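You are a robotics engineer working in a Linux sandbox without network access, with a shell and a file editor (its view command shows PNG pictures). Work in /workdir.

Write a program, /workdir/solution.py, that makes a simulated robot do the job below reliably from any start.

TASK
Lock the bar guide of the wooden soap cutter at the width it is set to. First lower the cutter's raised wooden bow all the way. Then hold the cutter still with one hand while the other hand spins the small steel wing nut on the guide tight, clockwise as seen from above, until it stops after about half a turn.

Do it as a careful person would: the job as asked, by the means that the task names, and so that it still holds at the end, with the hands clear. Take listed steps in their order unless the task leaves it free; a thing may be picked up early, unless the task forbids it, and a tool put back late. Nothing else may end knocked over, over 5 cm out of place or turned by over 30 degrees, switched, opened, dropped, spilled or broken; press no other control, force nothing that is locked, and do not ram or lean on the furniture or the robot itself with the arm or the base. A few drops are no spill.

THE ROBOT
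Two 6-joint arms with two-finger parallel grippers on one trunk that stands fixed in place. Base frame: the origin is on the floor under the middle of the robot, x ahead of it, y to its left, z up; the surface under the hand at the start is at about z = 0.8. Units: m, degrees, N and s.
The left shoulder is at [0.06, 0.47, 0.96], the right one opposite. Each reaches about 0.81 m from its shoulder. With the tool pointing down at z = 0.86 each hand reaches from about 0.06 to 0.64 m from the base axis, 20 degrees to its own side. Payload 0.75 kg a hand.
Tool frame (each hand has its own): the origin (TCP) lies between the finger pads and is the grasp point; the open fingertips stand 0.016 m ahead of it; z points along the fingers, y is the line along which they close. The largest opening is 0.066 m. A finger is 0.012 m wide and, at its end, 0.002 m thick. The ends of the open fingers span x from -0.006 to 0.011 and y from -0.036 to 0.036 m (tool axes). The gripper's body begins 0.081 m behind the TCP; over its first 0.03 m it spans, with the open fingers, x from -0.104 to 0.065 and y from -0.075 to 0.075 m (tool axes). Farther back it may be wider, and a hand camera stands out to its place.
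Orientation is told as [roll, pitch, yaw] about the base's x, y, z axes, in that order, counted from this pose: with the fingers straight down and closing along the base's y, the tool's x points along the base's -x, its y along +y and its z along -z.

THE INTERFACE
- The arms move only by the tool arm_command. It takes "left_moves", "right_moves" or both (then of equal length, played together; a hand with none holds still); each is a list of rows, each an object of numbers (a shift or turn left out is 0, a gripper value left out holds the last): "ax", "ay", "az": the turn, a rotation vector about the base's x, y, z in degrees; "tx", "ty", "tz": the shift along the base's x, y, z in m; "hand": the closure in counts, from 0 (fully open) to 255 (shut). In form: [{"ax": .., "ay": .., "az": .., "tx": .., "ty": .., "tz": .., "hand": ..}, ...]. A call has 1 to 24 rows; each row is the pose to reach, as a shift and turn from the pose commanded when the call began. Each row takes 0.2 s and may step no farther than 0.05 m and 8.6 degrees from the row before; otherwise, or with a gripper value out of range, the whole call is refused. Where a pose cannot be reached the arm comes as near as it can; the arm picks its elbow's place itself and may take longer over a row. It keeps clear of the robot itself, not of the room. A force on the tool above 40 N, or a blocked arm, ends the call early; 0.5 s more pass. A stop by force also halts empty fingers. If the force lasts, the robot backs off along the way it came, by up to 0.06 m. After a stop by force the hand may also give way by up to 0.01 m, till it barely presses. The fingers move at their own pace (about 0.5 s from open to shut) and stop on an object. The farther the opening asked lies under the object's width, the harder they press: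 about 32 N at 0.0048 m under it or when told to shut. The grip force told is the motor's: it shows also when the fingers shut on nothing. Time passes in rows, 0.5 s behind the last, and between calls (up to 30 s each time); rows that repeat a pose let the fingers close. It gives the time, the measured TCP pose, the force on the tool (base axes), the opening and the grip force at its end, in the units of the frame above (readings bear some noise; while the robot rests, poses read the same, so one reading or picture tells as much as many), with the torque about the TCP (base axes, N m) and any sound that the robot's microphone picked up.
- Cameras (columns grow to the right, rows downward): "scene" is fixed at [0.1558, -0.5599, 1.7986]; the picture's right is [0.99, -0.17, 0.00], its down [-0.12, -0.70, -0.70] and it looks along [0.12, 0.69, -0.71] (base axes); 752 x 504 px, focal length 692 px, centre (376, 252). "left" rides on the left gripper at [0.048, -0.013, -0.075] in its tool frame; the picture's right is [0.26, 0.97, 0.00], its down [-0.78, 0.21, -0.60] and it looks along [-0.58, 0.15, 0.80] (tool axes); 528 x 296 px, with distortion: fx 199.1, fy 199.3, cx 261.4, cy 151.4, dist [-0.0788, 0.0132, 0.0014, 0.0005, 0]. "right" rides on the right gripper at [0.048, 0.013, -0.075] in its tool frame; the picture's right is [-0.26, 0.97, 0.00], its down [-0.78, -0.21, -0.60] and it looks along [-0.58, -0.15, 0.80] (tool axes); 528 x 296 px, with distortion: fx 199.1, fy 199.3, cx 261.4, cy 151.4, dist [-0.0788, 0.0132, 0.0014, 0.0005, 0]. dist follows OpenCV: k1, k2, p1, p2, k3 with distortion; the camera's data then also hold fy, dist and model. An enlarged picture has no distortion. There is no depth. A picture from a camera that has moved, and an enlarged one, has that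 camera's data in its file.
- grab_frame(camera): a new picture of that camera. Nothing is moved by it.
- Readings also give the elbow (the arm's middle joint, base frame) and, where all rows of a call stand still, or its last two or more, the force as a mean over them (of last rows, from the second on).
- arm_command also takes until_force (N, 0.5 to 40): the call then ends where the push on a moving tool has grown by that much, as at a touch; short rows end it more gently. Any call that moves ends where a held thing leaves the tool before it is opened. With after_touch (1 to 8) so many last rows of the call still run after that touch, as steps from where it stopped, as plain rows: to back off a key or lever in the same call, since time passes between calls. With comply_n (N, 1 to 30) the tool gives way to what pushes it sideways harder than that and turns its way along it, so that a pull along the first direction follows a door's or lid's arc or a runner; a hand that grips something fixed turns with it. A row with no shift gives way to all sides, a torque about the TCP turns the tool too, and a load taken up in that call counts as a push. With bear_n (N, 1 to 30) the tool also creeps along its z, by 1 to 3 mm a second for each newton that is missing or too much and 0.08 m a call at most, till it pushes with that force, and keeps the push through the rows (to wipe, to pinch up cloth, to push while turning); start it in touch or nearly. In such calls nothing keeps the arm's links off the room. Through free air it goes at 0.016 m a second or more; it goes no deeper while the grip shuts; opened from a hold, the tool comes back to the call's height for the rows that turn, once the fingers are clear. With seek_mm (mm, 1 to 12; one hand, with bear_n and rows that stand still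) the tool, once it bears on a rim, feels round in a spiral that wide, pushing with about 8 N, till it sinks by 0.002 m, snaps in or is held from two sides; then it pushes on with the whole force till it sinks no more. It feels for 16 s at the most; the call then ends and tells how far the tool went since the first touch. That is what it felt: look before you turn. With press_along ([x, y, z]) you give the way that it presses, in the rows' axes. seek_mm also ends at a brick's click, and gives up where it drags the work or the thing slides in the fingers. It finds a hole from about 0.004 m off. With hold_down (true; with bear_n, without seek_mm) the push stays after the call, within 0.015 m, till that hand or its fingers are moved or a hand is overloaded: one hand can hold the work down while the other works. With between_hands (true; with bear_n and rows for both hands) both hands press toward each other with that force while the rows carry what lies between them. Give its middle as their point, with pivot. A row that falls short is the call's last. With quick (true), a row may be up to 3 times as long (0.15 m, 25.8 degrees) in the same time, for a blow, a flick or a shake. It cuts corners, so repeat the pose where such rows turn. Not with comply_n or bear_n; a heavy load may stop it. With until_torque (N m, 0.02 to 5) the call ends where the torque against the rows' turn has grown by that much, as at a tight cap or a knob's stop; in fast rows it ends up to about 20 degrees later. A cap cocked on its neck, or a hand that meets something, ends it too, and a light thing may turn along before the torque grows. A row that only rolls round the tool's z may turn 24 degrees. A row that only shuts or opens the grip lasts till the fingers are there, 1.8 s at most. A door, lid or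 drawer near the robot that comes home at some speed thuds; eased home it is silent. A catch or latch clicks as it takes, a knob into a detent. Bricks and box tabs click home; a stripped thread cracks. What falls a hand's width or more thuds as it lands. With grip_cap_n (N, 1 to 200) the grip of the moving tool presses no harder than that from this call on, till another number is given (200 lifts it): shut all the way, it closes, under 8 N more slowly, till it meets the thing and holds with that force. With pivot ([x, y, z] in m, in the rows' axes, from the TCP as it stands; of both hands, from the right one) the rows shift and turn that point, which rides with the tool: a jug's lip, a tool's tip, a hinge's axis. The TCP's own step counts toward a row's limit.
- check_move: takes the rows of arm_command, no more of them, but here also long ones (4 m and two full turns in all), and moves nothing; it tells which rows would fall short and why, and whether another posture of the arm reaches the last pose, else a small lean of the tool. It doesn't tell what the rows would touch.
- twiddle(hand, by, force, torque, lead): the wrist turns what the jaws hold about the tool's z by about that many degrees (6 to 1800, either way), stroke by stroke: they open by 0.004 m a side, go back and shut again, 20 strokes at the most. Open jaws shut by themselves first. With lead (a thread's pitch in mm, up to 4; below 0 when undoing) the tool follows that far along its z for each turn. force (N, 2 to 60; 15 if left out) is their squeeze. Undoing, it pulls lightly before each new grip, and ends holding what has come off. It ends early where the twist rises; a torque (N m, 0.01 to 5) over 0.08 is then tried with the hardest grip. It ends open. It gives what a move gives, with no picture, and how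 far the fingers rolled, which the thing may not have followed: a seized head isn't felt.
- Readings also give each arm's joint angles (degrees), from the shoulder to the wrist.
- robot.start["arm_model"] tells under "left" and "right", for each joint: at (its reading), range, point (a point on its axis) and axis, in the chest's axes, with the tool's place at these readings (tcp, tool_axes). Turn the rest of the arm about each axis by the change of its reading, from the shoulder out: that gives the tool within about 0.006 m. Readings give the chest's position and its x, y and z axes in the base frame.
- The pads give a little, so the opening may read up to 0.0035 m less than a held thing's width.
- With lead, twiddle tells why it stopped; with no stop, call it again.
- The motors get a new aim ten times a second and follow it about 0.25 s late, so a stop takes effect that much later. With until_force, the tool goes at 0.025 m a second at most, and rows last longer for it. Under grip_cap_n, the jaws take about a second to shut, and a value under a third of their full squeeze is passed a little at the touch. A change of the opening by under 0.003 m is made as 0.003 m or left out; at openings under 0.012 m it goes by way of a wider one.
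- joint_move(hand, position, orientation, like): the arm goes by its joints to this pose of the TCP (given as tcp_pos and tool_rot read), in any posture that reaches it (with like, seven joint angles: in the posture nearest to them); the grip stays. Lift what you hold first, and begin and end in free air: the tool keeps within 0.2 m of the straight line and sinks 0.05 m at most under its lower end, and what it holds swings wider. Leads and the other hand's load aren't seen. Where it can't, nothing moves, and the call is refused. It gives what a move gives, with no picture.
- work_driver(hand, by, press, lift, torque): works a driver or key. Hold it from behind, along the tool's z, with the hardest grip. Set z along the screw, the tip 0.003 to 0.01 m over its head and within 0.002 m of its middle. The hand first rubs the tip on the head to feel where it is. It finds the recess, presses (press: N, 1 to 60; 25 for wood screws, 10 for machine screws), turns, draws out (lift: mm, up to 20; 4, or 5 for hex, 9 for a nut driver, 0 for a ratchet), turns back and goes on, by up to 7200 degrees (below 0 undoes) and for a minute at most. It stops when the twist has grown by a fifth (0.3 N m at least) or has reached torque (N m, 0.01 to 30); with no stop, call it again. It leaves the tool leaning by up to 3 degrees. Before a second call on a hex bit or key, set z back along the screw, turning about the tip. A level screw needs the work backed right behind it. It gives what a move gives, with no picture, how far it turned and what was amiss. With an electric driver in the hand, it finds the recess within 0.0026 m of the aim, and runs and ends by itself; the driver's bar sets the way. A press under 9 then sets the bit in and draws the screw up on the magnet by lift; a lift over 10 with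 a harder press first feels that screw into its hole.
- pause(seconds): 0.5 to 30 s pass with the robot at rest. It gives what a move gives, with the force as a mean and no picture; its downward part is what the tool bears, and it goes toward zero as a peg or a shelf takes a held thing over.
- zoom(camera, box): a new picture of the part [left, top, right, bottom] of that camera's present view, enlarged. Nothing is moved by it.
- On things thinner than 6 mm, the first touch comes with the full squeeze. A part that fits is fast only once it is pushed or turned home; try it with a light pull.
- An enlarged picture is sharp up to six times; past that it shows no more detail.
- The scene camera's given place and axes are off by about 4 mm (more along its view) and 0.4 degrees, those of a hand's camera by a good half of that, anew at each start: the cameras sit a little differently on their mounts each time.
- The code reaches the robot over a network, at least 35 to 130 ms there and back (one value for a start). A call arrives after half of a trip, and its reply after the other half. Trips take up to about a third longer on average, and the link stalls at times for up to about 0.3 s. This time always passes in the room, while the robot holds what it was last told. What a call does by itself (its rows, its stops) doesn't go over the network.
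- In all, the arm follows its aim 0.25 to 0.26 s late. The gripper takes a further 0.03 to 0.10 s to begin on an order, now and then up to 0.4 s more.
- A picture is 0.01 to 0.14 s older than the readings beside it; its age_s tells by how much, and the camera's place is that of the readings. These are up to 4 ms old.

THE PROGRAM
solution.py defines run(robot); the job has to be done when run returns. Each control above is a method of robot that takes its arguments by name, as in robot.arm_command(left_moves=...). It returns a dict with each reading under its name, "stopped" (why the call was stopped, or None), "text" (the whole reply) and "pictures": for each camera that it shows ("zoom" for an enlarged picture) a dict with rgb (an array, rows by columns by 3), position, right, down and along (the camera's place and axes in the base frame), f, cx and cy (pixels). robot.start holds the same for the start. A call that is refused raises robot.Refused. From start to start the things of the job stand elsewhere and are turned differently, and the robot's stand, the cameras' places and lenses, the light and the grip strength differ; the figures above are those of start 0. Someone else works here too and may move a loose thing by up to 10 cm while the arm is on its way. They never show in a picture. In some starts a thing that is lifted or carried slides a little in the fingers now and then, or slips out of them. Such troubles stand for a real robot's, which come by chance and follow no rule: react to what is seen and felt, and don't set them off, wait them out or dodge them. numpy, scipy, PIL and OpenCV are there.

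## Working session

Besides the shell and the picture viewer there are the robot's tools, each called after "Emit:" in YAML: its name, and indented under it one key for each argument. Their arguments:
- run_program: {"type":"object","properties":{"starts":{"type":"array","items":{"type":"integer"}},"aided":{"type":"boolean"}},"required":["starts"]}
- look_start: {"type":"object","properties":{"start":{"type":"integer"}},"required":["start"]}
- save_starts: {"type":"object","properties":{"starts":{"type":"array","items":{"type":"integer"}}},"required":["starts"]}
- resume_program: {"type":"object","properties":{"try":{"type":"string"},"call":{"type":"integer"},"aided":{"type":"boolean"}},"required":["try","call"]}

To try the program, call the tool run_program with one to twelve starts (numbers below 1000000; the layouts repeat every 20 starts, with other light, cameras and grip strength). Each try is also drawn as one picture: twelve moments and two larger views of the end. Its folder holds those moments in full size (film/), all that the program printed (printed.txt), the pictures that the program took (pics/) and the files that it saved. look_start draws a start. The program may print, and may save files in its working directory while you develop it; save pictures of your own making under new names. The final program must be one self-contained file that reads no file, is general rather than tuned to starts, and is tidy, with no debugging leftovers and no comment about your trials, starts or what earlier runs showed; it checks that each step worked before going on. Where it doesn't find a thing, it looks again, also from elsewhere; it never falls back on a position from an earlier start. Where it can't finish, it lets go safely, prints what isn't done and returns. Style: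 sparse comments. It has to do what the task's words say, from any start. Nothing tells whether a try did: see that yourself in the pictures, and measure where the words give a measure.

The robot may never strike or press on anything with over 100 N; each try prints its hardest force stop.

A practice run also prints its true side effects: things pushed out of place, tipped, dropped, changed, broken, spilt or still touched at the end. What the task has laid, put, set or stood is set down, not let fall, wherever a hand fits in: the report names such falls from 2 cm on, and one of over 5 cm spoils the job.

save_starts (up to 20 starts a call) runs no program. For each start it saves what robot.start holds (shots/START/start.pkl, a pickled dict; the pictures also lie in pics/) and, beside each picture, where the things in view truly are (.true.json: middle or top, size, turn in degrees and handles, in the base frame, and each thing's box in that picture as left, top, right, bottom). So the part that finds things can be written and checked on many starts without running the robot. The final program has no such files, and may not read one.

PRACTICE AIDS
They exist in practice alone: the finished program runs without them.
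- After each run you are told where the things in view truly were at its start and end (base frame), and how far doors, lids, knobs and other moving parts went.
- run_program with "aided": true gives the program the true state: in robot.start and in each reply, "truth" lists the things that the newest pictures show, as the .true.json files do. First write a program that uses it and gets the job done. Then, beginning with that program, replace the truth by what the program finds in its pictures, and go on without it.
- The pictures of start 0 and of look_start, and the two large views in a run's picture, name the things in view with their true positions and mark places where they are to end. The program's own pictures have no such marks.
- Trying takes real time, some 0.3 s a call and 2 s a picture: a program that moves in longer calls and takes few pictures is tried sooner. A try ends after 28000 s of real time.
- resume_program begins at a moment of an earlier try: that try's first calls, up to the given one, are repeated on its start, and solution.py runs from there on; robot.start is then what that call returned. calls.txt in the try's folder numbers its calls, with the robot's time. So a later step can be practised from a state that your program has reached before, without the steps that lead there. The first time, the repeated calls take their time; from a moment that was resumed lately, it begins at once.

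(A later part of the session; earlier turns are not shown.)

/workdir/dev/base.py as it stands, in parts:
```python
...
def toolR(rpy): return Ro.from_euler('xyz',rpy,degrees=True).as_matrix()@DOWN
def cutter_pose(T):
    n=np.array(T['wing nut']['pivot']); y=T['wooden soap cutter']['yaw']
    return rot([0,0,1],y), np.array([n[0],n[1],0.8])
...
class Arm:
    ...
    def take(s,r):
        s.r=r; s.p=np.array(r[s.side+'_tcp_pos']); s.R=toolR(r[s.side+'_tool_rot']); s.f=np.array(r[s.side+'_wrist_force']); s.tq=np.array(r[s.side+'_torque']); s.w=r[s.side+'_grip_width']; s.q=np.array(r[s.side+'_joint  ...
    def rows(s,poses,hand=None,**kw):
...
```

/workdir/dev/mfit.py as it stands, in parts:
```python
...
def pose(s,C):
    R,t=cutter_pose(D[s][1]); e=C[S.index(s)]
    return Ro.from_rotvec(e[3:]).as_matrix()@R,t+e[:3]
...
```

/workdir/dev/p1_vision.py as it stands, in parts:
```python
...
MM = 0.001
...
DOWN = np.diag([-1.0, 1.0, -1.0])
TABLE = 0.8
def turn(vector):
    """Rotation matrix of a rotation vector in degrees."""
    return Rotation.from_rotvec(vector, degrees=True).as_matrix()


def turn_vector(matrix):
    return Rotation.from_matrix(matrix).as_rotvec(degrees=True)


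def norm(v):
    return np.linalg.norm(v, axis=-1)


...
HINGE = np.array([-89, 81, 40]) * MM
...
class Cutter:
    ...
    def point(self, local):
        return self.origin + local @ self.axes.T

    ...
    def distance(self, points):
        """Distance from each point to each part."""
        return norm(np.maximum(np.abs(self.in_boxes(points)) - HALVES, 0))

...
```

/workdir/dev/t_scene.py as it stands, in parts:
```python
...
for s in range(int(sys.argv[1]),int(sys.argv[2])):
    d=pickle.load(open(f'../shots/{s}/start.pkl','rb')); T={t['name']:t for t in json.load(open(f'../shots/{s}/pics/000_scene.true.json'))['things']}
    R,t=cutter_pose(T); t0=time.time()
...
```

View /workdir/pics/t.png

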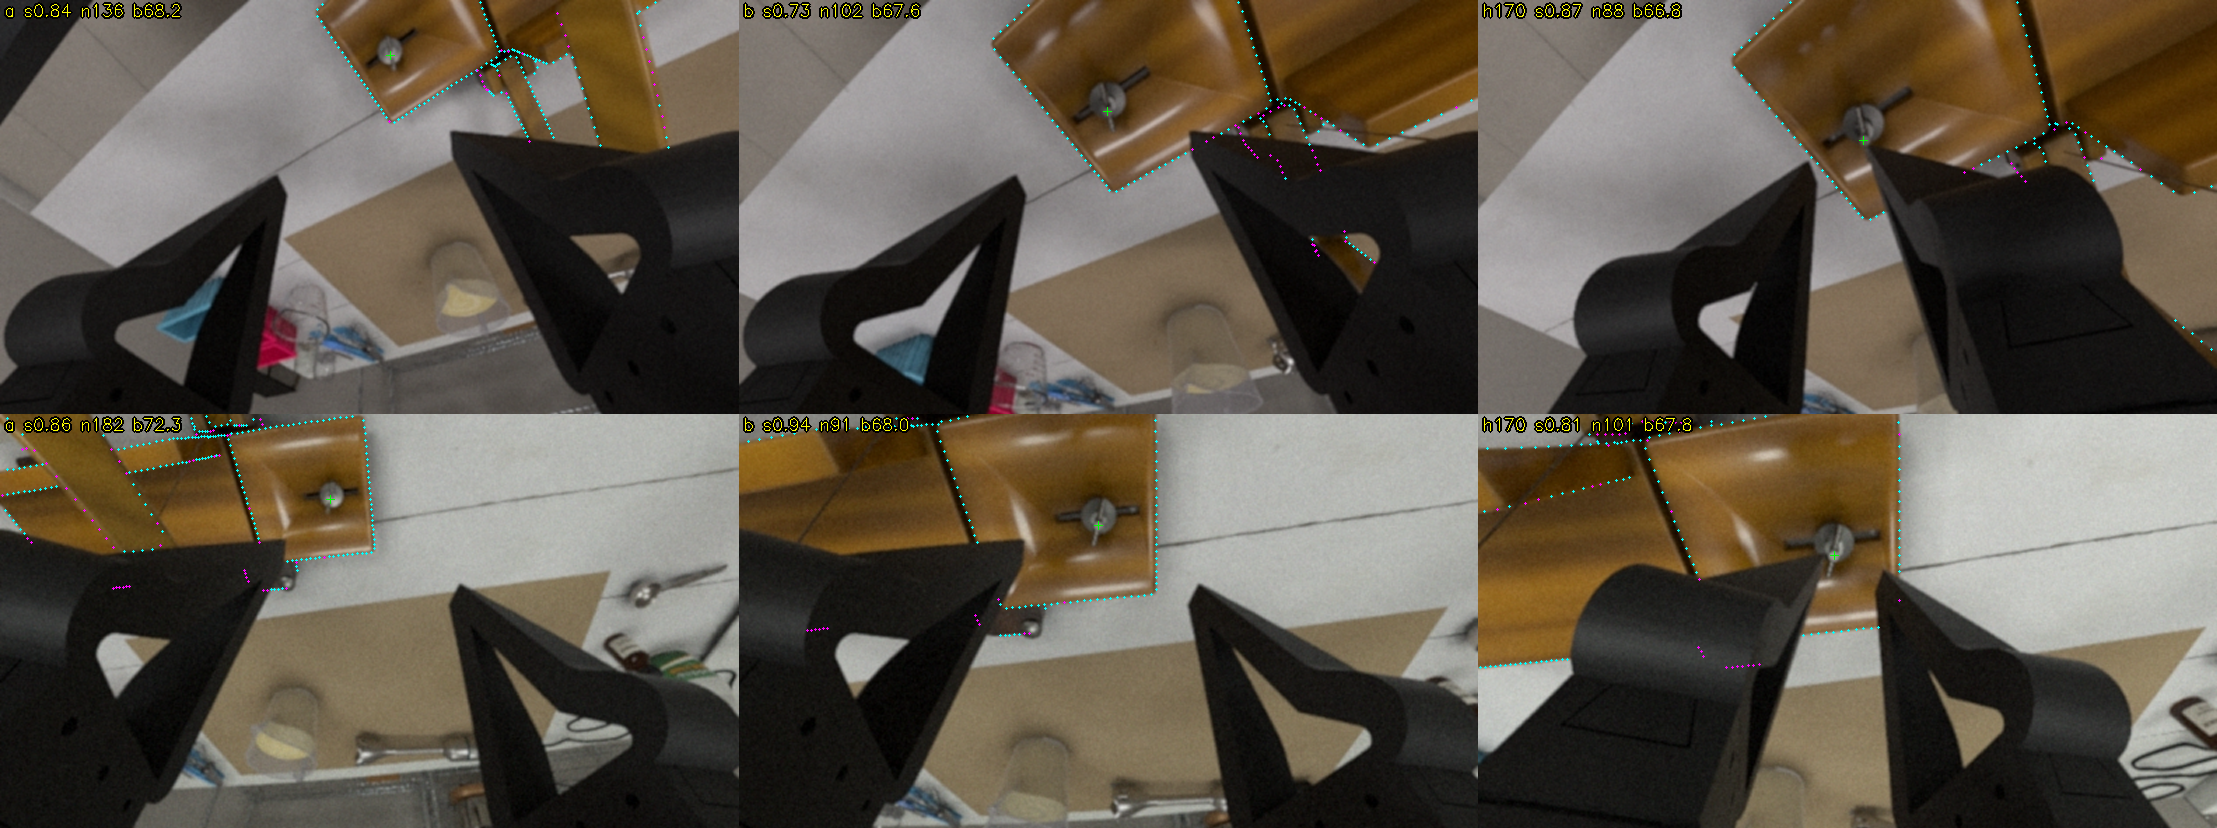

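```bash
cd /workdir/dev; cat > p2_kin.py <<'EOF'


# ---------------------------------------------------------------- the arms' shape

Pose = namedtuple("Pose", "place axes")
UPPER_ARM, FOREARM, HAND_LENGTH = 0.3058, 0.30, 0.2
STRAIGHT_WRIST = turn(90 * Y)
# Base, shoulder (from upright), elbow (from straight), forearm roll, wrist bend, tool roll.
LOWEST = np.array([-110, -60, 20, -120, 20, -170])
HIGHEST = np.array([110, 76, 150, 120, 121, 170])
# Balls in the tool's axes (x, y, z, radius): rail, camera, the box opposite it, motor.
BODY = np.array([(x, y, -94, 14) for x in (-11, 11) for y in range(-63, 64, 18)]
                + [(50, -13, -85, 17), (50, 13, -85, 17), (32, 0, -92, 14), (-42, 0, -120, 20)]
                + [(x, y, z, 18) for x, z in ((-89, -115), (-68, -125)) for y in (-11, 11)]
                + [(0, 0, z, 34) for z in (-130, -165, -200)]) * MM
FINGER = np.array([(4, 2, 12, 4), (3, 4, 0, 6), (2, 6, -14, 8), (1, 8, -30, 11)]
                  + [(x, 11, z, 13) for x in (-10, 10) for z in (-50, -70)]) * MM


def spin(axis, degrees):
    return turn(np.multiply.outer(degrees, axis).reshape(-1, 3)).reshape(np.shape(degrees) + (3, 3))


def joints_for(shoulder, pose):
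    """Joint angles, elbow up, for one pose or an array of poses."""
    wrist = pose.place - HAND_LENGTH * pose.axes[..., 2] - shoulder
    length = np.clip(norm(wrist), 0.05, UPPER_ARM + FOREARM)
    rise = np.arctan2(wrist[..., 2], norm(wrist[..., :2]))
    upper, fore = (np.arccos(np.clip((a * a + length ** 2 - b * b) / (2 * a * length), -1, 1))
                   for a, b in ((UPPER_ARM, FOREARM), (FOREARM, UPPER_ARM)))
    base = np.arctan2(wrist[..., 1], wrist[..., 0])
    forearm = spin(Z, np.degrees(base)) @ spin(Y, np.degrees(fore - rise))
    m = forearm.swapaxes(-1, -2) @ pose.axes @ STRAIGHT_WRIST.T
    return np.degrees(np.stack([base, np.pi / 2 - rise - upper, upper + fore, np.arctan2(m[..., 1, 0], -m[..., 2, 0]),
                                np.arccos(np.clip(m[..., 0, 0], -1, 1)), np.arctan2(m[..., 0, 1], m[..., 0, 2])], -1))


def pose_for(shoulder, joints):
    base, lift, elbow, roll, bend, twist = np.moveaxis(joints, -1, 0)
    upper = spin(Z, base) @ spin(Y, lift - 90)
    fore = upper @ spin(Y, elbow)
    axes = fore @ spin(X, roll) @ spin(Y, bend) @ spin(X, twist) @ STRAIGHT_WRIST
    return Pose(shoulder + UPPER_ARM * upper[..., 0] + FOREARM * fore[..., 0] + HAND_LENGTH * axes[..., 2], axes)


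def joint_room(joints):
    """Degrees left to the nearest joint limit."""
    return np.minimum(joints - LOWEST, HIGHEST - joints).min(-1)


def hand_balls(pose, opening=None):
    """Centres and radii of the hand's balls; with the fingers if their opening is given."""
    balls = BODY
    if opening is not None:
        finger = FINGER + [0, opening / 2, 0, 0]
        balls = np.vstack([BODY, finger, finger * [1, -1, 1, 1]])
    return pose.place[..., None, :] + np.einsum("...ij,nj->...ni", pose.axes, balls[:, :3]), balls[:, 3]


def clearance(cutter, pose, opening=None):
    centres, radii = hand_balls(pose, opening)
    return (np.minimum(cutter.distance(centres).min(-1), centres[..., 2] - TABLE) - radii).min(-1)
EOF
cat p1_vision.py p2_kin.py > lib.py
cat > t_kin.py <<'EOF'
from lib import *
import pickle,json
from base import cutter_pose,toolR
np.set_printoptions(precision=1,suppress=True,linewidth=170)
SH={'left':np.array([.06,.47,.96]),'right':np.array([.06,-.47,.96])}
d=pickle.load(open('../shots/7/start.pkl','rb'))
for s in SH:
    P=Pose(np.array(d[s+'_tcp_pos']),toolR(d[s+'_tool_rot'])); q=joints_for(SH[s],P); print(q,d[s+'_joint angles'],(pose_for(SH[s],q).place-P.place)*1000,turn_vector(pose_for(SH[s],q).axes@P.axes.T))
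def bowplans(c,side):
    G=np.array(list(product((-135,-105,-75),range(-60,61,10),range(-60,61,10),(0,180))),float)
    out=[]
    room=np.full(len(G),99.); cl=np.full(len(G),1.)
    for u in np.linspace(0,1,5):
        b=68*(1-u); loc=np.stack([5.5-(G[:,0]+89)*0.031,G[:,0],102.7+(G[:,0]+89)*0.0888],1)*MM
        p=c.point(HINGE+loc@turn(-b*X).T); R=c.axes@spin(X,G[:,1]+(G[:,2]-G[:,1])*u)@spin(Z,90+G[:,3])@DOWN
        q=joints_for(SH[side],Pose(p,R)); room=np.minimum(room,joint_room(q)); cl=np.minimum(cl,clearance(replace(c,bow=b),Pose(p,R)))
    # angle from the beam's normal
    e0=G[:,1]+68; e1=G[:,2]
    ok=(cl>0.015)
    sc=np.minimum(room,20)-0.1*np.abs(e0)-0.1*np.abs(e1)-0.05*np.abs(e0-e1)-G[:,0]*0.03-100*(~ok)
    i=sc.argmax(); return G[i],round(room[i],1),round(cl[i]*1000),round(sc[i],1)
for s in range(20):
    T={t['name']:t for t in json.load(open(f'../shots/{s}/pics/000_scene.true.json'))['things']}
    R,t=cutter_pose(T); c=Cutter(R,t,68.)
    print(s,'A' if R[1,0]<0 else 'B',[(k,bowplans(c,k)) for k in SH])
print()
for s in range(20):
    T={t['name']:t for t in json.load(open(f'../shots/{s}/pics/000_scene.true.json'))['things']}
    R,t=cutter_pose(T); c=Cutter(R,t,0.); side='right' if R[1,0]<0 else 'left'
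    res=[]
    for flip in (0,180):
        best=None
        for tilt in range(0,40,2):
            for az in range(-90,91,10):
                L=turn(tilt*(turn(az*Z)@Y)); Rr=c.axes@L@spin(Z,70+flip-np.arange(0,221,10.))@DOWN
                p=c.point(np.array([0,0,0.058]))-Rr[:,:,2]*0.014
                q=joints_for(SH[side],Pose(p,Rr)); q[:,5]=np.unwrap(q[:,5],period=360)
                room=joint_room(q).min(); cl=clearance(c,Pose(p,Rr)).min()
                if room>10 and cl>0.010 and (best is None or (tilt==best[0] and room+cl*1000>best[2]+best[3])): best=(tilt,az,int(room),int(cl*1000),q[0])
            if best: break
        res.append(best)
    print(s,side,res)
EOF
python3 t_kin.py | sed 's/np.float64//g; s/array//g'
```

```text
[-49.7  16.9  58.7   0.1 105.  -49.7] [49.7, 5.6, 0.0, 70.0, -0.1, 104.9, 49.6] [-0.  0.  0.] [ 0.  0. -0.]
[ 60.4  31.3  38.4   0.  111.1  60.3] [60.4, 20.1, 0.0, 49.7, 0.1, 111.1, 60.3] [-0. -0.  0.] [ 0. -0.  0.]
0 A [('left', (([-135.,   10.,    0.,    0.]), (22.2), 30, (12.3))), ('right', (([-135.,  -60.,    0.,    0.]), (-20.0), 50, (-17.1)))]
1 B [('left', (([-75., -60., -30.,   0.]), (21.9), 26, (16.5))), ('right', (([-75., -60., -30.,   0.]), (13.7), 26, (10.2)))]
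2 B [('left', (([-75., -60., -30.,   0.]), (-1.2), 26, (-4.6))), ('right', (([-135.,  -60.,    0.,    0.]), (-20.0), 50, (-17.1)))]
3 A [('left', (([-135.,   10.,    0.,    0.]), (28.6), 30, (12.3))), ('right', (([-135.,  -60.,    0.,    0.]), (-20.0), 50, (-17.1)))]
4 A [('left', (([-135.,  -60.,    0.,    0.]), (-21.5), 50, (-18.6))), ('right', (([-135.,  -60.,    0.,    0.]), (-21.1), 50, (-18.2)))]
5 A [('left', (([-135.,  -50.,    0.,    0.]), (-20.0), 42, (-18.6))), ('right', (([-135.,   20.,    0.,    0.]), (23.0), 30, (10.8)))]
6 A [('left', (([-135.,   10.,    0.,    0.]), (30.6), 30, (12.3))), ('right', (([-135.,  -60.,    0.,    0.]), (-20.0), 50, (-17.1)))]
7 A [('left', (([-135.,   40.,    0.,  180.]), (25.7), 25, (7.8))), ('right', (([-135.,  -60.,    0.,    0.]), (-20.0), 50, (-17.1)))]
8 B [('left', (([-135.,  -50.,    0.,    0.]), (19.9), 42, (21.2))), ('right', (([-75., -60., -30.,   0.]), (10.3), 26, (6.8)))]
9 B [('left', (([-75., -60., -20.,   0.]), (21.4), 39, (18.0))), ('right', (([-75., -60., -20.,   0.]), (21.3), 39, (18.0)))]
10 A [('left', (([-135.,   30.,    0.,    0.]), (20.4), 24, (9.3))), ('right', (([-135.,  -60.,    0.,    0.]), (-20.0), 50, (-17.1)))]
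11 B [('left', (([-105.,  -60.,    0.,    0.]), (22.0), 49, (22.0))), ('right', (([-135.,  -60.,    0.,    0.]), (-20.0), 50, (-17.1)))]
12 A [('left', (([-135.,   30.,    0.,    0.]), (18.9), 24, (8.2))), ('right', (([-135.,  -60.,    0.,    0.]), (-20.0), 50, (-17.1)))]
13 B [('left', (([-135.,  -60.,    0.,  180.]), (21.6), 47, (22.8))), ('right', (([-135.,  -60.,    0.,    0.]), (-20.0), 50, (-17.1)))]
14 A [('left', (([-135.,   20.,    0.,    0.]), (31.4), 30, (10.8))), ('right', (([-135.,  -60.,    0.,    0.]), (-20.0), 50, (-17.1)))]
15 B [('left', (([-75., -60., -30.,   0.]), (8.2), 26, (4.8))), ('right', (([-105.,  -60.,  -10.,    0.]), (21.3), 40, (20.4)))]
16 A [('left', (([-135.,  -60.,    0.,    0.]), (-20.0), 50, (-17.1))), ('right', (([-135.,   30.,    0.,    0.]), (27.9), 24, (9.3)))]
17 B [('left', (([-75., -60.,   0.,   0.]), (22.4), 49, (21.0))), ('right', (([-135.,  -60.,    0.,    0.]), (-20.0), 50, (-17.1)))]
18 A [('left', (([-135.,   40.,    0.,  180.]), (29.0), 25, (7.8))), ('right', (([-135.,   40.,   10.,  180.]), (2.2), 25, (-10.5)))]
19 B [('left', (([-75., -60., -30.,   0.]), (2.3), 26, (-1.2))), ('right', (([-105.,  -60.,    0.,    0.]), (19.8), 49, (21.7)))]

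0 right [None, (12, -10, 12, 24, ([  58.1,   63.5,   32.1,    4.8,   73.4, -103.8]))]
1 left [(38, 10, 11, 64, ([ -33.4,   43.2,   78.3,  -45.6,   42.5, -158.2])), None]
2 left [None, None]
3 right [None, (20, -10, 11, 41, ([  58.5,   64.6,   31.5,    7.9,   65.4, -103.6]))]
4 right [None, (6, 0, 26, 11, ([  40.5,   49.2,   58. ,    4.7,   68.7, -118. ]))]
5 right [None, (6, 10, 33, 10, ([ 51.8,  28.2,  93.7,   4.1,  53.1, -95.5]))]
6 right [None, (24, -10, 10, 49, ([  59.1,   65.3,   31.4,    8.7,   60.8, -101.7]))]
7 right [None, (6, 10, 23, 10, ([  51.6,   52.7,   51.8,    5. ,   72. , -113.8]))]
8 left [(32, 10, 10, 66, ([ -38.7,   22.6,  110. ,  -45.2,   31.5, -159.8])), None]
9 left [(38, 0, 10, 68, ([ -36.9,   38.5,   86.7,  -48.9,   43.3, -159.6])), None]
10 right [None, (6, 0, 35, 11, ([ 58.8,  40.8,  72.8,   2. ,  60.6, -88.1]))]
11 left [(30, 10, 13, 62, ([ -30.5,   31.3,   95. ,  -38.1,   43.1, -156.5])), None]
12 right [None, (6, 0, 19, 11, ([  53. ,   56.8,   44.1,    3.8,   74.4, -108.9]))]
13 left [(16, 10, 10, 32, ([ -22.8,   20.3,  107.3,  -20.1,   47.8, -159.8])), None]
14 right [None, (6, 0, 14, 11, ([ 59.4,  61.8,  34.7,   2.7,  78.2, -97. ]))]
15 left [None, (22, 50, 10, 10, ([-58.4,  37.3,  82.1,  16.2,  42.6, -60.6]))]
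16 right [None, (6, 10, 38, 10, ([  41. ,   32.7,   86.6,    6.2,   58.1, -125.2]))]
17 left [(32, 10, 10, 66, ([ -29.7,   32. ,   94.9,  -40.8,   39.3, -159.6])), None]
18 right [None, (6, 10, 35, 10, ([  56. ,   40.4,   73.6,    4.3,   61.4, -100.9]))]
19 left [None, None]
```

```bash
cd /workdir; ls; ls dev runs; cat dev/p1_vision.py
```

```text
dev
pics
runs
shots
solution.py
start0
dev:
__pycache__
base.py
dbg.py
lib.py
mfit.pkl
mfit.py
o.txt
p1_vision.py
p2_kin.py
t_hand.py
t_kin.py
t_scene.py
tri.py

runs:
002_start0
002_start1
002_start4
002_start7
002_start8
002_start9
003_start7
003_start9
004_start9
"""Lower the soap cutter's bow, hold the cutter by its fence and spin the wing nut tight."""
from collections import namedtuple
from dataclasses import dataclass, replace
from itertools import product

import cv2
import numpy as np
from scipy.ndimage import gaussian_filter1d, map_coordinates
from scipy.spatial.transform import Rotation

MM = 0.001
X, Y, Z = np.eye(3)
DOWN = np.diag([-1.0, 1.0, -1.0])
TABLE = 0.8


def turn(vector):
    """Rotation matrix of a rotation vector in degrees."""
    return Rotation.from_rotvec(vector, degrees=True).as_matrix()


def turn_vector(matrix):
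    return Rotation.from_matrix(matrix).as_rotvec(degrees=True)


def norm(v):
    return np.linalg.norm(v, axis=-1)


def unit(v):
    return v / norm(v)[..., None]


# ---------------------------------------------------------------- the cutter's shape
# Its frame: origin on the table under the nut, x along the bed to the guide's end, y to the hinge.

HINGE = np.array([-89, 81, 40]) * MM
BOW_RAISED = 68.0
ROUNDING = 2 * MM
Part = namedtuple("Part", "centre size lean kind")
PARTS = [
    Part((-221.7, -1.0, 32.2), (263, 126, 27.6), (0, 0, 0), "board"),
    Part((-224.1, 54.5, 78.0), (258, 15.4, 76), (0, 0, 0), "board"),
    Part((-24.6, -1.0, 32.2), (122.7, 125.6, 27.6), (0, 0, 0), "board"),
    Part((-96.2, -8.5, 10.2), (62, 203, 20.4), (0, 0, 0), "foot"),
    Part((-304.0, 0.0, 10.2), (58, 164, 20.4), (0, 0, 0), "foot"),
    Part((-105.5, 81.0, 35.0), (11.5, 27, 30), (0, 0, 0), "board"),
    Part((-72.2, 81.0, 35.0), (11.5, 27, 30), (0, 0, 0), "board"),
    Part((-88.6, 80.6, 105.3), (19, 17, 151), (0, 0, 0), "bow"),
    Part((-83.5, -8.1, 142.7), (17.7, 188.7, 32), (5.1, 0.3, 1.8), "bow"),
    Part((-85.3, -84.4, 78.5), (24, 12, 112), (-2.8, 3.6, 0), "bow"),
]
CENTRES = np.array([p.centre for p in PARTS]) * MM
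HALVES = np.array([p.size for p in PARTS]) * MM / 2
LEANS = turn([p.lean for p in PARTS])
IN_BOW = np.array([p.kind == "bow" for p in PARTS])
IS_FOOT = np.array([p.kind == "foot" for p in PARTS])
CORNERS = np.array(list(product((-1, 1), repeat=3)))


def edge_samples():
    """Points along all edges, in their part's axes: part, point and the two face normals."""
    rows = []
    for part, axis, a, b in product(range(len(PARTS)), range(3), (-1, 1), (-1, 1)):
        span = HALVES[part, axis] - (16 * MM if IS_FOOT[part] else 4 * MM)
        along, first, second = np.roll(np.eye(3), -axis, axis=0) * [[1], [a], [b]]
        for t in np.linspace(-span, span, max(0, int(span / (2.5 * MM)) + 1)):
            rows.append((part, t * along + (first + second) * (HALVES[part] - ROUNDING), first, second))
    return [np.array(column) for column in zip(*rows)]


EDGE_PART, *EDGE_VECTORS = edge_samples()


@dataclass(frozen=True)
class Cutter:
    axes: np.ndarray
    origin: np.ndarray
    bow: float
    support: float = 0.0
    edges: int = 0

    def point(self, local):
        return self.origin + local @ self.axes.T

    def boxes(self):
        swing = turn(-self.bow * X)
        centres = np.where(IN_BOW[:, None], (CENTRES - HINGE) @ swing.T + HINGE, CENTRES)
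        return self.point(centres), self.axes @ np.where(IN_BOW[:, None, None], swing @ LEANS, LEANS)

    def corners(self):
        centres, axes = self.boxes()
        return centres[:, None] + np.einsum("bij,bkj->bki", axes, CORNERS * HALVES[:, None])

    def in_boxes(self, points):
        centres, axes = self.boxes()
        return np.einsum("...bi,bij->...bj", points[..., None, :] - centres, axes)

    def distance(self, points):
        """Distance from each point to each part."""
        return norm(np.maximum(np.abs(self.in_boxes(points)) - HALVES, 0))

    def outline(self, eye):
        """Outline points in sight of the eye: place, outward direction and part."""
        centres, axes = self.boxes()
        points, first, second = (np.einsum("nij,nj->ni", axes[EDGE_PART], v) for v in EDGE_VECTORS)
        points = points + centres[EDGE_PART]
        a, b = ((eye - points) * first).sum(1), ((eye - points) * second).sum(1)
        rim = a * b < 0
        outward = unit(first * np.abs(b)[:, None] + second * np.abs(a)[:, None])[rim]
        points = points[rim] + ROUNDING * outward
        start = self.in_boxes(points + 1.5 * MM * outward)
        ray = self.in_boxes(eye) - start + 1e-12
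        near, far = (-HALVES - start) / ray, (HALVES - start) / ray
        enter, leave = np.minimum(near, far).max(2), np.maximum(near, far).min(2)
        free = ~(leave > np.maximum(enter, 0)).any(1)
        return points[free], outward[free], EDGE_PART[rim][free]

    def moved(self, vector=np.zeros(3), shift=np.zeros(3), about=None):
        about = self.origin if about is None else about
        spin = turn(vector)
        return replace(self, axes=spin @ self.axes, origin=about + spin @ (self.origin - about) + shift)


# ---------------------------------------------------------------- seeing

class View:
    def __init__(self, picture):
        self.eye = np.array(picture["position"], float)
        self.axes = np.array([picture[k] for k in ("right", "down", "along")], float)
        self.focal = np.array([picture["f"], picture.get("fy", picture["f"])])
        self.centre = np.array([picture["cx"], picture["cy"]]) - 0.5
        self.lens = picture.get("dist", np.zeros(5))
        rgb = cv2.GaussianBlur(picture["rgb"].astype(np.float32), (0, 0), 0.7) + 8
        self.size = np.array(rgb.shape[1::-1])
        red, green, blue = np.moveaxis(rgb, 2, 0)
        yellow = np.minimum((red + green) / 2, 1.6 * green)
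        blue = blue * np.clip(np.percentile(yellow / blue, 20), 0.9, 1.2)
        warmth = np.log(yellow / blue)
        self.light, self.tint = rgb.mean(2), yellow - blue
        self.wood = np.clip((warmth - 0.35) / 0.4, 0, 1)
        self.black = ((rgb.max(2) < 0.42 * np.percentile(rgb, 95)) & (warmth < 0.3)).astype(np.float32)

    def project(self, points):
        local = (points - self.eye) @ self.axes.T
        flat = local[..., :2] / np.maximum(local[..., 2:], 5 * MM)
        r2 = np.minimum((flat ** 2).sum(-1, keepdims=True), 4)
        return self.centre + self.focal * flat * (1 + self.lens[0] * r2 + self.lens[1] * r2 ** 2)

    def ray(self, pixel):
        flat = bent = (pixel - self.centre) / self.focal
        for _ in range(6):
            r2 = min(flat @ flat, 4)
            flat = bent / (1 + self.lens[0] * r2 + self.lens[1] * r2 ** 2)
        return unit(np.append(flat, 1) @ self.axes)

    def on_level(self, pixel, height):
        ray = self.ray(pixel)
        return self.eye + ray * (height - self.eye[2]) / min(ray[2], -0.05)

    def holds(self, pixels):
        return ((pixels > 1) & (pixels < self.size - 2)).all(-1)

    def sample(self, image, pixels):
        return map_coordinates(image, [pixels[..., 1], pixels[..., 0]], order=1, mode="nearest")


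def best_shift(view, cutter, reach, shrink=3):
    """Score and picture shift, of up to reach pixels, that lay the cutter's shape best on the wood."""
    wood = cv2.resize(view.wood - 0.25 * (1 - view.black), None, fx=1 / shrink, fy=1 / shrink,
                      interpolation=cv2.INTER_AREA)
    pad = reach // shrink
    shape = np.zeros(np.array(wood.shape) + 2 * pad, np.uint8)
    for corners in cutter.corners()[~IS_FOOT]:
        dense = (corners[:, None, None] + np.linspace(0, 1, 9)[:, None]
                 * (corners[None, :, None] - corners[:, None, None])).reshape(-1, 3)
        dense = dense[unit(dense - view.eye) @ view.axes[2] > 0.35]
        if len(dense):
            pixels = np.round((view.project(dense) + 0.5) / shrink - 0.5 + pad).astype(np.int32)
            cv2.fillConvexPoly(shape, cv2.convexHull(pixels), 1)
    scores = cv2.matchTemplate(shape.astype(np.float32), wood, cv2.TM_CCORR)
    _, score, _, where = cv2.minMaxLoc(scores)
    return score, (pad - np.array(where)) * shrink


def find_edges(view, cutter, reach):
    """For each outline point in the picture: how far outward, in pixels, the strongest edge lies."""
    points, outward, parts = cutter.outline(view.eye)
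    pixels = view.project(points)
    slopes = np.stack([view.project(points + 0.1 * MM * e) - pixels for e in (X, Y, Z)], 1) / (0.1 * MM)
    along = np.einsum("ni,nij->nj", np.cross(outward, points - view.eye), slopes)
    normal = unit(along[:, ::-1] * [1, -1] + 1e-12)
    normal *= np.sign(np.einsum("ni,nij,nj->n", outward, slopes, normal))[:, None]
    steps = np.arange(-reach - 1, reach + 1.01, 0.5)
    line = pixels[:, None] + steps[:, None] * normal[:, None]
    shown = (view.holds(pixels) & ((points - view.eye) @ view.axes[2] > 0.03)
             & (IS_FOOT[parts] | (view.sample(view.black, pixels - (reach + 1) * normal) < 0.5)))
    tint, light = view.sample(view.tint, line), view.sample(view.light, line)
    tint_slope, light_slope = gaussian_filter1d([tint, light], 1.2, order=1, mode="nearest") * 2
    strength = (1.5 * np.maximum(-tint_slope, 0) + 0.4 * np.abs(light_slope)) / (light.mean(1, keepdims=True) + 20)
    peak = np.argmax((strength * (1 - 0.4 * (steps / steps[-1]) ** 2))[:, 1:-1], 1) + 1
    before, top, after = (strength[np.arange(len(peak)), peak + k] for k in (-1, 0, 1))
    offset = steps[peak] + 0.25 * (before - after) / np.minimum(before + after - 2 * top, -1e-6)
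    weight = np.clip((top - 0.02) / 0.08, 0, 1) * (top >= before) * (top >= after)
    gradient = np.einsum("nij,nj->ni", slopes, normal)
    return [v[shown] for v in (points, gradient, np.clip(offset, -reach, reach), weight, parts)]


def fit(view, cutter, about, spread, reaches=(12, 8, 6, 4, 3, 2, 2)):
    """Fit the outline to the edges; spread limits the turn (degrees), the shift and the bow's angle."""
    total, stiffness = np.zeros(7), np.diag(1 / np.square(spread))
    for reach in reaches:
        points, gradient, offset, weight, parts = find_edges(view, cutter, reach)
        swing = np.cross(points - cutter.point(HINGE), cutter.axes[:, 0]) * IN_BOW[parts, None]
        slope = np.column_stack([np.radians(np.cross(points - about, gradient)), gradient,
                                 np.radians((swing * gradient).sum(1))])
        step = np.zeros(7)
        for width in np.geomspace(reach, max(0.6, reach / 5), 5):
            trust = 0.3 * weight / (1 + ((offset - slope @ step) / width) ** 2) ** 2 / max(1, reach / 4) ** 2
            step = np.linalg.solve(slope.T @ (trust[:, None] * slope) + stiffness,
                                   slope.T @ (trust * offset) - stiffness @ total)
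        total += step
        cutter = replace(cutter.moved(step[:3], step[3:6], about), bow=cutter.bow + step[6])
    _, _, offset, weight, parts = find_edges(view, cutter, 4)
    hits = ((np.abs(offset) < 1.3) & (weight > 0.3))[~IS_FOOT[parts]]
    return replace(cutter, support=hits.sum() / max(len(hits), 1), edges=int(hits.sum()))


def fit_on_table(view, cutter):
    return fit(view, cutter, cutter.origin, [0.5, 0.5, 10, 0.05, 0.05, 0.005, 10])


def search(view, bows):
    """Best fit of the cutter anywhere on the table, or None."""
    blobs = cv2.morphologyEx((view.wood > 0.7).astype(np.uint8), cv2.MORPH_CLOSE, np.ones((7, 7), np.uint8))
    _, _, stats, middles = cv2.connectedComponentsWithStats(blobs)
    seeds = [view.on_level(middles[i], TABLE + 0.05) for i in np.argsort(-stats[1:, 4]) + 1 if stats[i, 4] > 150]
    seeds = [s for s in seeds if 0.05 < s[0] < 0.9 and abs(s[1]) < 0.7][:2]
    middle = np.array([-0.13, 0, 0.05])

    def slide(cutter, reach):
        score, shift = best_shift(view, cutter, reach)
        old = cutter.point(middle)
        return score, cutter.moved(shift=view.on_level(view.project(old) + shift, old[2]) - old)

    guesses = []
    for seed, yaw, bow in product(seeds, range(0, 360, 8), bows):
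        axes = turn(yaw * Z)
        guesses.append(slide(slide(Cutter(axes, seed - axes @ middle, bow), 150)[1], 30))
    guesses.sort(key=lambda g: -g[0])
    fits = [fit_on_table(view, fit_on_table(view, guess)) for _, guess in guesses[:8]]
    return max(fits, key=lambda c: c.edges * c.support, default=None)


def fit_from_hand(view, cutter, tcp, reach=45):
    """The cutter's pose as a hand's camera sees it, which takes in that arm's hidden errors."""
    spread = [4, 4, 4, 0.012, 0.012, 0.012, 3]
    guesses = [cutter]
    if reach:
        _, shift = best_shift(view, cutter, reach)
        old, new = view.ray(view.project(tcp)), view.ray(view.project(tcp) + shift)
        guesses.append(cutter.moved(np.degrees(np.cross(old, new)), about=view.eye))
    fits = [fit(view, fit(view, guess, tcp, spread), tcp, spread, (4, 3, 2, 2)) for guess in guesses]
    return max(fits, key=lambda c: c.edges * c.support)
```

```bash
cd /workdir; cat dev/p2_kin.py; cat dev/base.py; cat dev/dbg.py; cat dev/t_kin.py; cat solution.py
```

```text
# ---------------------------------------------------------------- the arms' shape

Pose = namedtuple("Pose", "place axes")
UPPER_ARM, FOREARM, HAND_LENGTH = 0.3058, 0.30, 0.2
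STRAIGHT_WRIST = turn(90 * Y)
# Base, shoulder (from upright), elbow (from straight), forearm roll, wrist bend, tool roll.
LOWEST = np.array([-110, -60, 20, -120, 20, -170])
HIGHEST = np.array([110, 76, 150, 120, 121, 170])
# Balls in the tool's axes (x, y, z, radius): rail, camera, the box opposite it, motor.
BODY = np.array([(x, y, -94, 14) for x in (-11, 11) for y in range(-63, 64, 18)]
                + [(50, -13, -85, 17), (50, 13, -85, 17), (32, 0, -92, 14), (-42, 0, -120, 20)]
                + [(x, y, z, 18) for x, z in ((-89, -115), (-68, -125)) for y in (-11, 11)]
                + [(0, 0, z, 34) for z in (-130, -165, -200)]) * MM
FINGER = np.array([(4, 2, 12, 4), (3, 4, 0, 6), (2, 6, -14, 8), (1, 8, -30, 11)]
                  + [(x, 11, z, 13) for x in (-10, 10) for z in (-50, -70)]) * MM


def spin(axis, degrees):
    return turn(np.multiply.outer(degrees, axis).reshape(-1, 3)).reshape(np.shape(degrees) + (3, 3))


def joints_for(shoulder, pose):
    """Joint angles, elbow up, for one pose or an array of poses."""
    wrist = pose.place - HAND_LENGTH * pose.axes[..., 2] - shoulder
    length = np.clip(norm(wrist), 0.05, UPPER_ARM + FOREARM)
    rise = np.arctan2(wrist[..., 2], norm(wrist[..., :2]))
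    upper, fore = (np.arccos(np.clip((a * a + length ** 2 - b * b) / (2 * a * length), -1, 1))
                   for a, b in ((UPPER_ARM, FOREARM), (FOREARM, UPPER_ARM)))
    base = np.arctan2(wrist[..., 1], wrist[..., 0])
    forearm = spin(Z, np.degrees(base)) @ spin(Y, np.degrees(fore - rise))
    m = forearm.swapaxes(-1, -2) @ pose.axes @ STRAIGHT_WRIST.T
    return np.degrees(np.stack([base, np.pi / 2 - rise - upper, upper + fore, np.arctan2(m[..., 1, 0], -m[..., 2, 0]),
                                np.arccos(np.clip(m[..., 0, 0], -1, 1)), np.arctan2(m[..., 0, 1], m[..., 0, 2])], -1))


def pose_for(shoulder, joints):
    base, lift, elbow, roll, bend, twist = np.moveaxis(joints, -1, 0)
    upper = spin(Z, base) @ spin(Y, lift - 90)
    fore = upper @ spin(Y, elbow)
    axes = fore @ spin(X, roll) @ spin(Y, bend) @ spin(X, twist) @ STRAIGHT_WRIST
    return Pose(shoulder + UPPER_ARM * upper[..., 0] + FOREARM * fore[..., 0] + HAND_LENGTH * axes[..., 2], axes)


def joint_room(joints):
    """Degrees left to the nearest joint limit."""
    return np.minimum(joints - LOWEST, HIGHEST - joints).min(-1)


def hand_balls(pose, opening=None):
    """Centres and radii of the hand's balls; with the fingers if their opening is given."""
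    balls = BODY
    if opening is not None:
        finger = FINGER + [0, opening / 2, 0, 0]
        balls = np.vstack([BODY, finger, finger * [1, -1, 1, 1]])
    return pose.place[..., None, :] + np.einsum("...ij,nj->...ni", pose.axes, balls[:, :3]), balls[:, 3]


def clearance(cutter, pose, opening=None):
    centres, radii = hand_balls(pose, opening)
    return (np.minimum(cutter.distance(centres).min(-1), centres[..., 2] - TABLE) - radii).min(-1)
import numpy as np, pickle
from scipy.spatial.transform import Rotation as Ro
np.set_printoptions(precision=4,suppress=True,linewidth=170)
DOWN=np.diag([-1.,1,-1])
def rot(ax,deg): return Ro.from_rotvec(np.array(ax,float)/np.linalg.norm(ax)*np.radians(deg)).as_matrix()
def rv(R): return Ro.from_matrix(R).as_rotvec(degrees=True)
def toolR(rpy): return Ro.from_euler('xyz',rpy,degrees=True).as_matrix()@DOWN
def cutter_pose(T):
    n=np.array(T['wing nut']['pivot']); y=T['wooden soap cutter']['yaw']
    return rot([0,0,1],y), np.array([n[0],n[1],0.8])
def truth(r): return {t['name']:t for t in r['truth']}
class Arm:
    def __init__(s,robot,side):
        s.robot,s.side=robot,side; s.take(robot.start); s.cp,s.cR=s.p.copy(),s.R.copy()
    def take(s,r):
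        s.r=r; s.p=np.array(r[s.side+'_tcp_pos']); s.R=toolR(r[s.side+'_tool_rot']); s.f=np.array(r[s.side+'_wrist_force']); s.tq=np.array(r[s.side+'_torque']); s.w=r[s.side+'_grip_width']; s.q=np.array(r[s.side+'_joint angles'])
    def rows(s,poses,hand=None,**kw):
        for i in range(0,len(poses),24):
            rows=[]
            for p,R in poses[i:i+24]:
                d=p-s.cp; a=rv(R@s.cR.T)
                row=dict(tx=d[0],ty=d[1],tz=d[2],ax=a[0],ay=a[1],az=a[2])
                if hand is not None: row['hand']=hand
                rows.append({k:float(v) for k,v in row.items()})
            r=s.robot.arm_command(**{s.side+'_moves':rows},**kw); s.take(r); s.cp,s.cR=p.copy(),R.copy()
            if r['stopped']: print('STOPPED',r['stopped']); break
        return r
    def go(s,p,R=None,step=0.03,turn=7,hand=None,rest=0,**kw):
        R=s.cR if R is None else R; p=np.array(p,float)
        a=rv(R@s.cR.T); n=int(max(1,np.ceil(np.linalg.norm(p-s.cp)/step),np.ceil(np.linalg.norm(a)/turn)))
        P=[(s.cp+(p-s.cp)*k/n,Ro.from_rotvec(a*k/n,degrees=True).as_matrix()@s.cR) for k in range(1,n+1)]
        return s.rows(P+[P[-1]]*rest,hand,**kw)
    def show(s,tag=''):
        print(tag,s.side,'t',s.r['time'],'p',s.p,'err',np.round((s.p-s.cp)*1000,1),np.round(rv(s.R@s.cR.T),1),'f',s.f,'tq',s.tq,'w',s.w,'q',s.q)
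import numpy as np, cv2, pickle, json
from PIL import Image
def draw(M,pic,c,scale=1,text=''):
    v=M.View(pic); g=cv2.resize(pic['rgb'],None,fx=scale,fy=scale,interpolation=cv2.INTER_CUBIC)
    if c is not None:
        P,_,off,w,parts=M.find_edges(v,c,4)
        for u,o,ww in zip((v.project(P)+0.5)*scale,off,w):
            cv2.circle(g,(int(u[0]),int(u[1])),1,(0,255,255) if abs(o)<1.3 and ww>0.3 else (255,0,255),-1)
        u=(v.project(c.point(np.array([0,0,0.0685])))+0.5)*scale; cv2.drawMarker(g,(int(u[0]),int(u[1])),(0,255,0),0,8)
        text+=f' s{c.support:.2f} n{c.edges} b{c.bow:.1f}'
    cv2.putText(g,text,(4,16),0,0.55,(0,0,0),3); cv2.putText(g,text,(4,16),0,0.55,(255,255,0),1)
    return g
def sheet(ims,n,path,size=None):
    w,h=size or ims[0].shape[1::-1]
    im=Image.new('RGB',(w*n,h*((len(ims)+n-1)//n)))
    for i,g in enumerate(ims): im.paste(Image.fromarray(g).resize((w,h)),(w*(i%n),h*(i//n)))
    im.save(path)
from lib import *
import pickle,json
from base import cutter_pose,toolR
np.set_printoptions(precision=1,suppress=True,linewidth=170)
SH={'left':np.array([.06,.47,.96]),'right':np.array([.06,-.47,.96])}
d=pickle.load(open('../shots/7/start.pkl','rb'))
for s in SH:
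    P=Pose(np.array(d[s+'_tcp_pos']),toolR(d[s+'_tool_rot'])); q=joints_for(SH[s],P); print(q,d[s+'_joint angles'],(pose_for(SH[s],q).place-P.place)*1000,turn_vector(pose_for(SH[s],q).axes@P.axes.T))
def bowplans(c,side):
    G=np.array(list(product((-135,-105,-75),range(-60,61,10),range(-60,61,10),(0,180))),float)
    out=[]
    room=np.full(len(G),99.); cl=np.full(len(G),1.)
    for u in np.linspace(0,1,5):
        b=68*(1-u); loc=np.stack([5.5-(G[:,0]+89)*0.031,G[:,0],102.7+(G[:,0]+89)*0.0888],1)*MM
        p=c.point(HINGE+loc@turn(-b*X).T); R=c.axes@spin(X,G[:,1]+(G[:,2]-G[:,1])*u)@spin(Z,90+G[:,3])@DOWN
        q=joints_for(SH[side],Pose(p,R)); room=np.minimum(room,joint_room(q)); cl=np.minimum(cl,clearance(replace(c,bow=b),Pose(p,R)))
    # angle from the beam's normal
    e0=G[:,1]+68; e1=G[:,2]
    ok=(cl>0.015)
    sc=np.minimum(room,20)-0.1*np.abs(e0)-0.1*np.abs(e1)-0.05*np.abs(e0-e1)-G[:,0]*0.03-100*(~ok)
    i=sc.argmax(); return G[i],round(room[i],1),round(cl[i]*1000),round(sc[i],1)
for s in range(20):
    T={t['name']:t for t in json.load(open(f'../shots/{s}/pics/000_scene.true.json'))['things']}
    R,t=cutter_pose(T); c=Cutter(R,t,68.)
    print(s,'A' if R[1,0]<0 else 'B',[(k,bowplans(c,k)) for k in SH])
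print()
for s in range(20):
    T={t['name']:t for t in json.load(open(f'../shots/{s}/pics/000_scene.true.json'))['things']}
    R,t=cutter_pose(T); c=Cutter(R,t,0.); side='right' if R[1,0]<0 else 'left'
    res=[]
    for flip in (0,180):
        best=None
        for tilt in range(0,40,2):
            for az in range(-90,91,10):
                L=turn(tilt*(turn(az*Z)@Y)); Rr=c.axes@L@spin(Z,70+flip-np.arange(0,221,10.))@DOWN
                p=c.point(np.array([0,0,0.058]))-Rr[:,:,2]*0.014
                q=joints_for(SH[side],Pose(p,Rr)); q[:,5]=np.unwrap(q[:,5],period=360)
                room=joint_room(q).min(); cl=clearance(c,Pose(p,Rr)).min()
                if room>10 and cl>0.010 and (best is None or (tilt==best[0] and room+cl*1000>best[2]+best[3])): best=(tilt,az,int(room),int(cl*1000),q[0])
            if best: break
        res.append(best)
    print(s,side,res)
import sys; sys.path.insert(0,'/workdir/dev')
from base import *
def run(robot):
    T=truth(robot.start)
    A=Arm(robot,'left')
    out=[]
    c=robot.start['pictures']['scene']
    def shot(tag):
        d=A.p-A.R[:,2]*0.09-c['position']
        u=c['cx']+c['f']*(d@c['right'])/(d@c['along']); v=c['cy']+c['f']*(d@c['down'])/(d@c['along'])
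        w=c['f']*0.19/(d@c['along']); h=w*504/752
        r=robot.zoom(camera='scene',box=[int(max(0,u-w)),int(max(0,v-h)),int(min(752,u+w)),int(min(504,v+h))]); out.append((tag,r['pictures']['zoom'],A.p,A.R,A.w))
    B=Arm(robot,'right'); B.go([0.3,-0.47,1.15])
    p=np.array([0.36,0.33,0.95])
    A.go([0.36,0.33,1.12])
    v=p-c['position']; v/=np.linalg.norm(v)
    z=np.array([0,0,-1.])-v*(-v[2]); z/=np.linalg.norm(z)
    print(v,z)
    y=np.cross(z,v); R=np.stack([v,y,z],1)
    if R[0,0]>0: R=R@rot([0,0,1],180)
    A.go([0.36,0.33,1.0],R)
    for k in (0,45,90,-45,-90):
        A.go(A.cp,R@rot([0,0,1],k)); A.show(str(k)); shot(str(k))
    A.go(A.cp,R,hand=255);A.go(A.cp,R,hand=255); shot('shut')
    pickle.dump((out,T),open('z.pkl','wb'))
```

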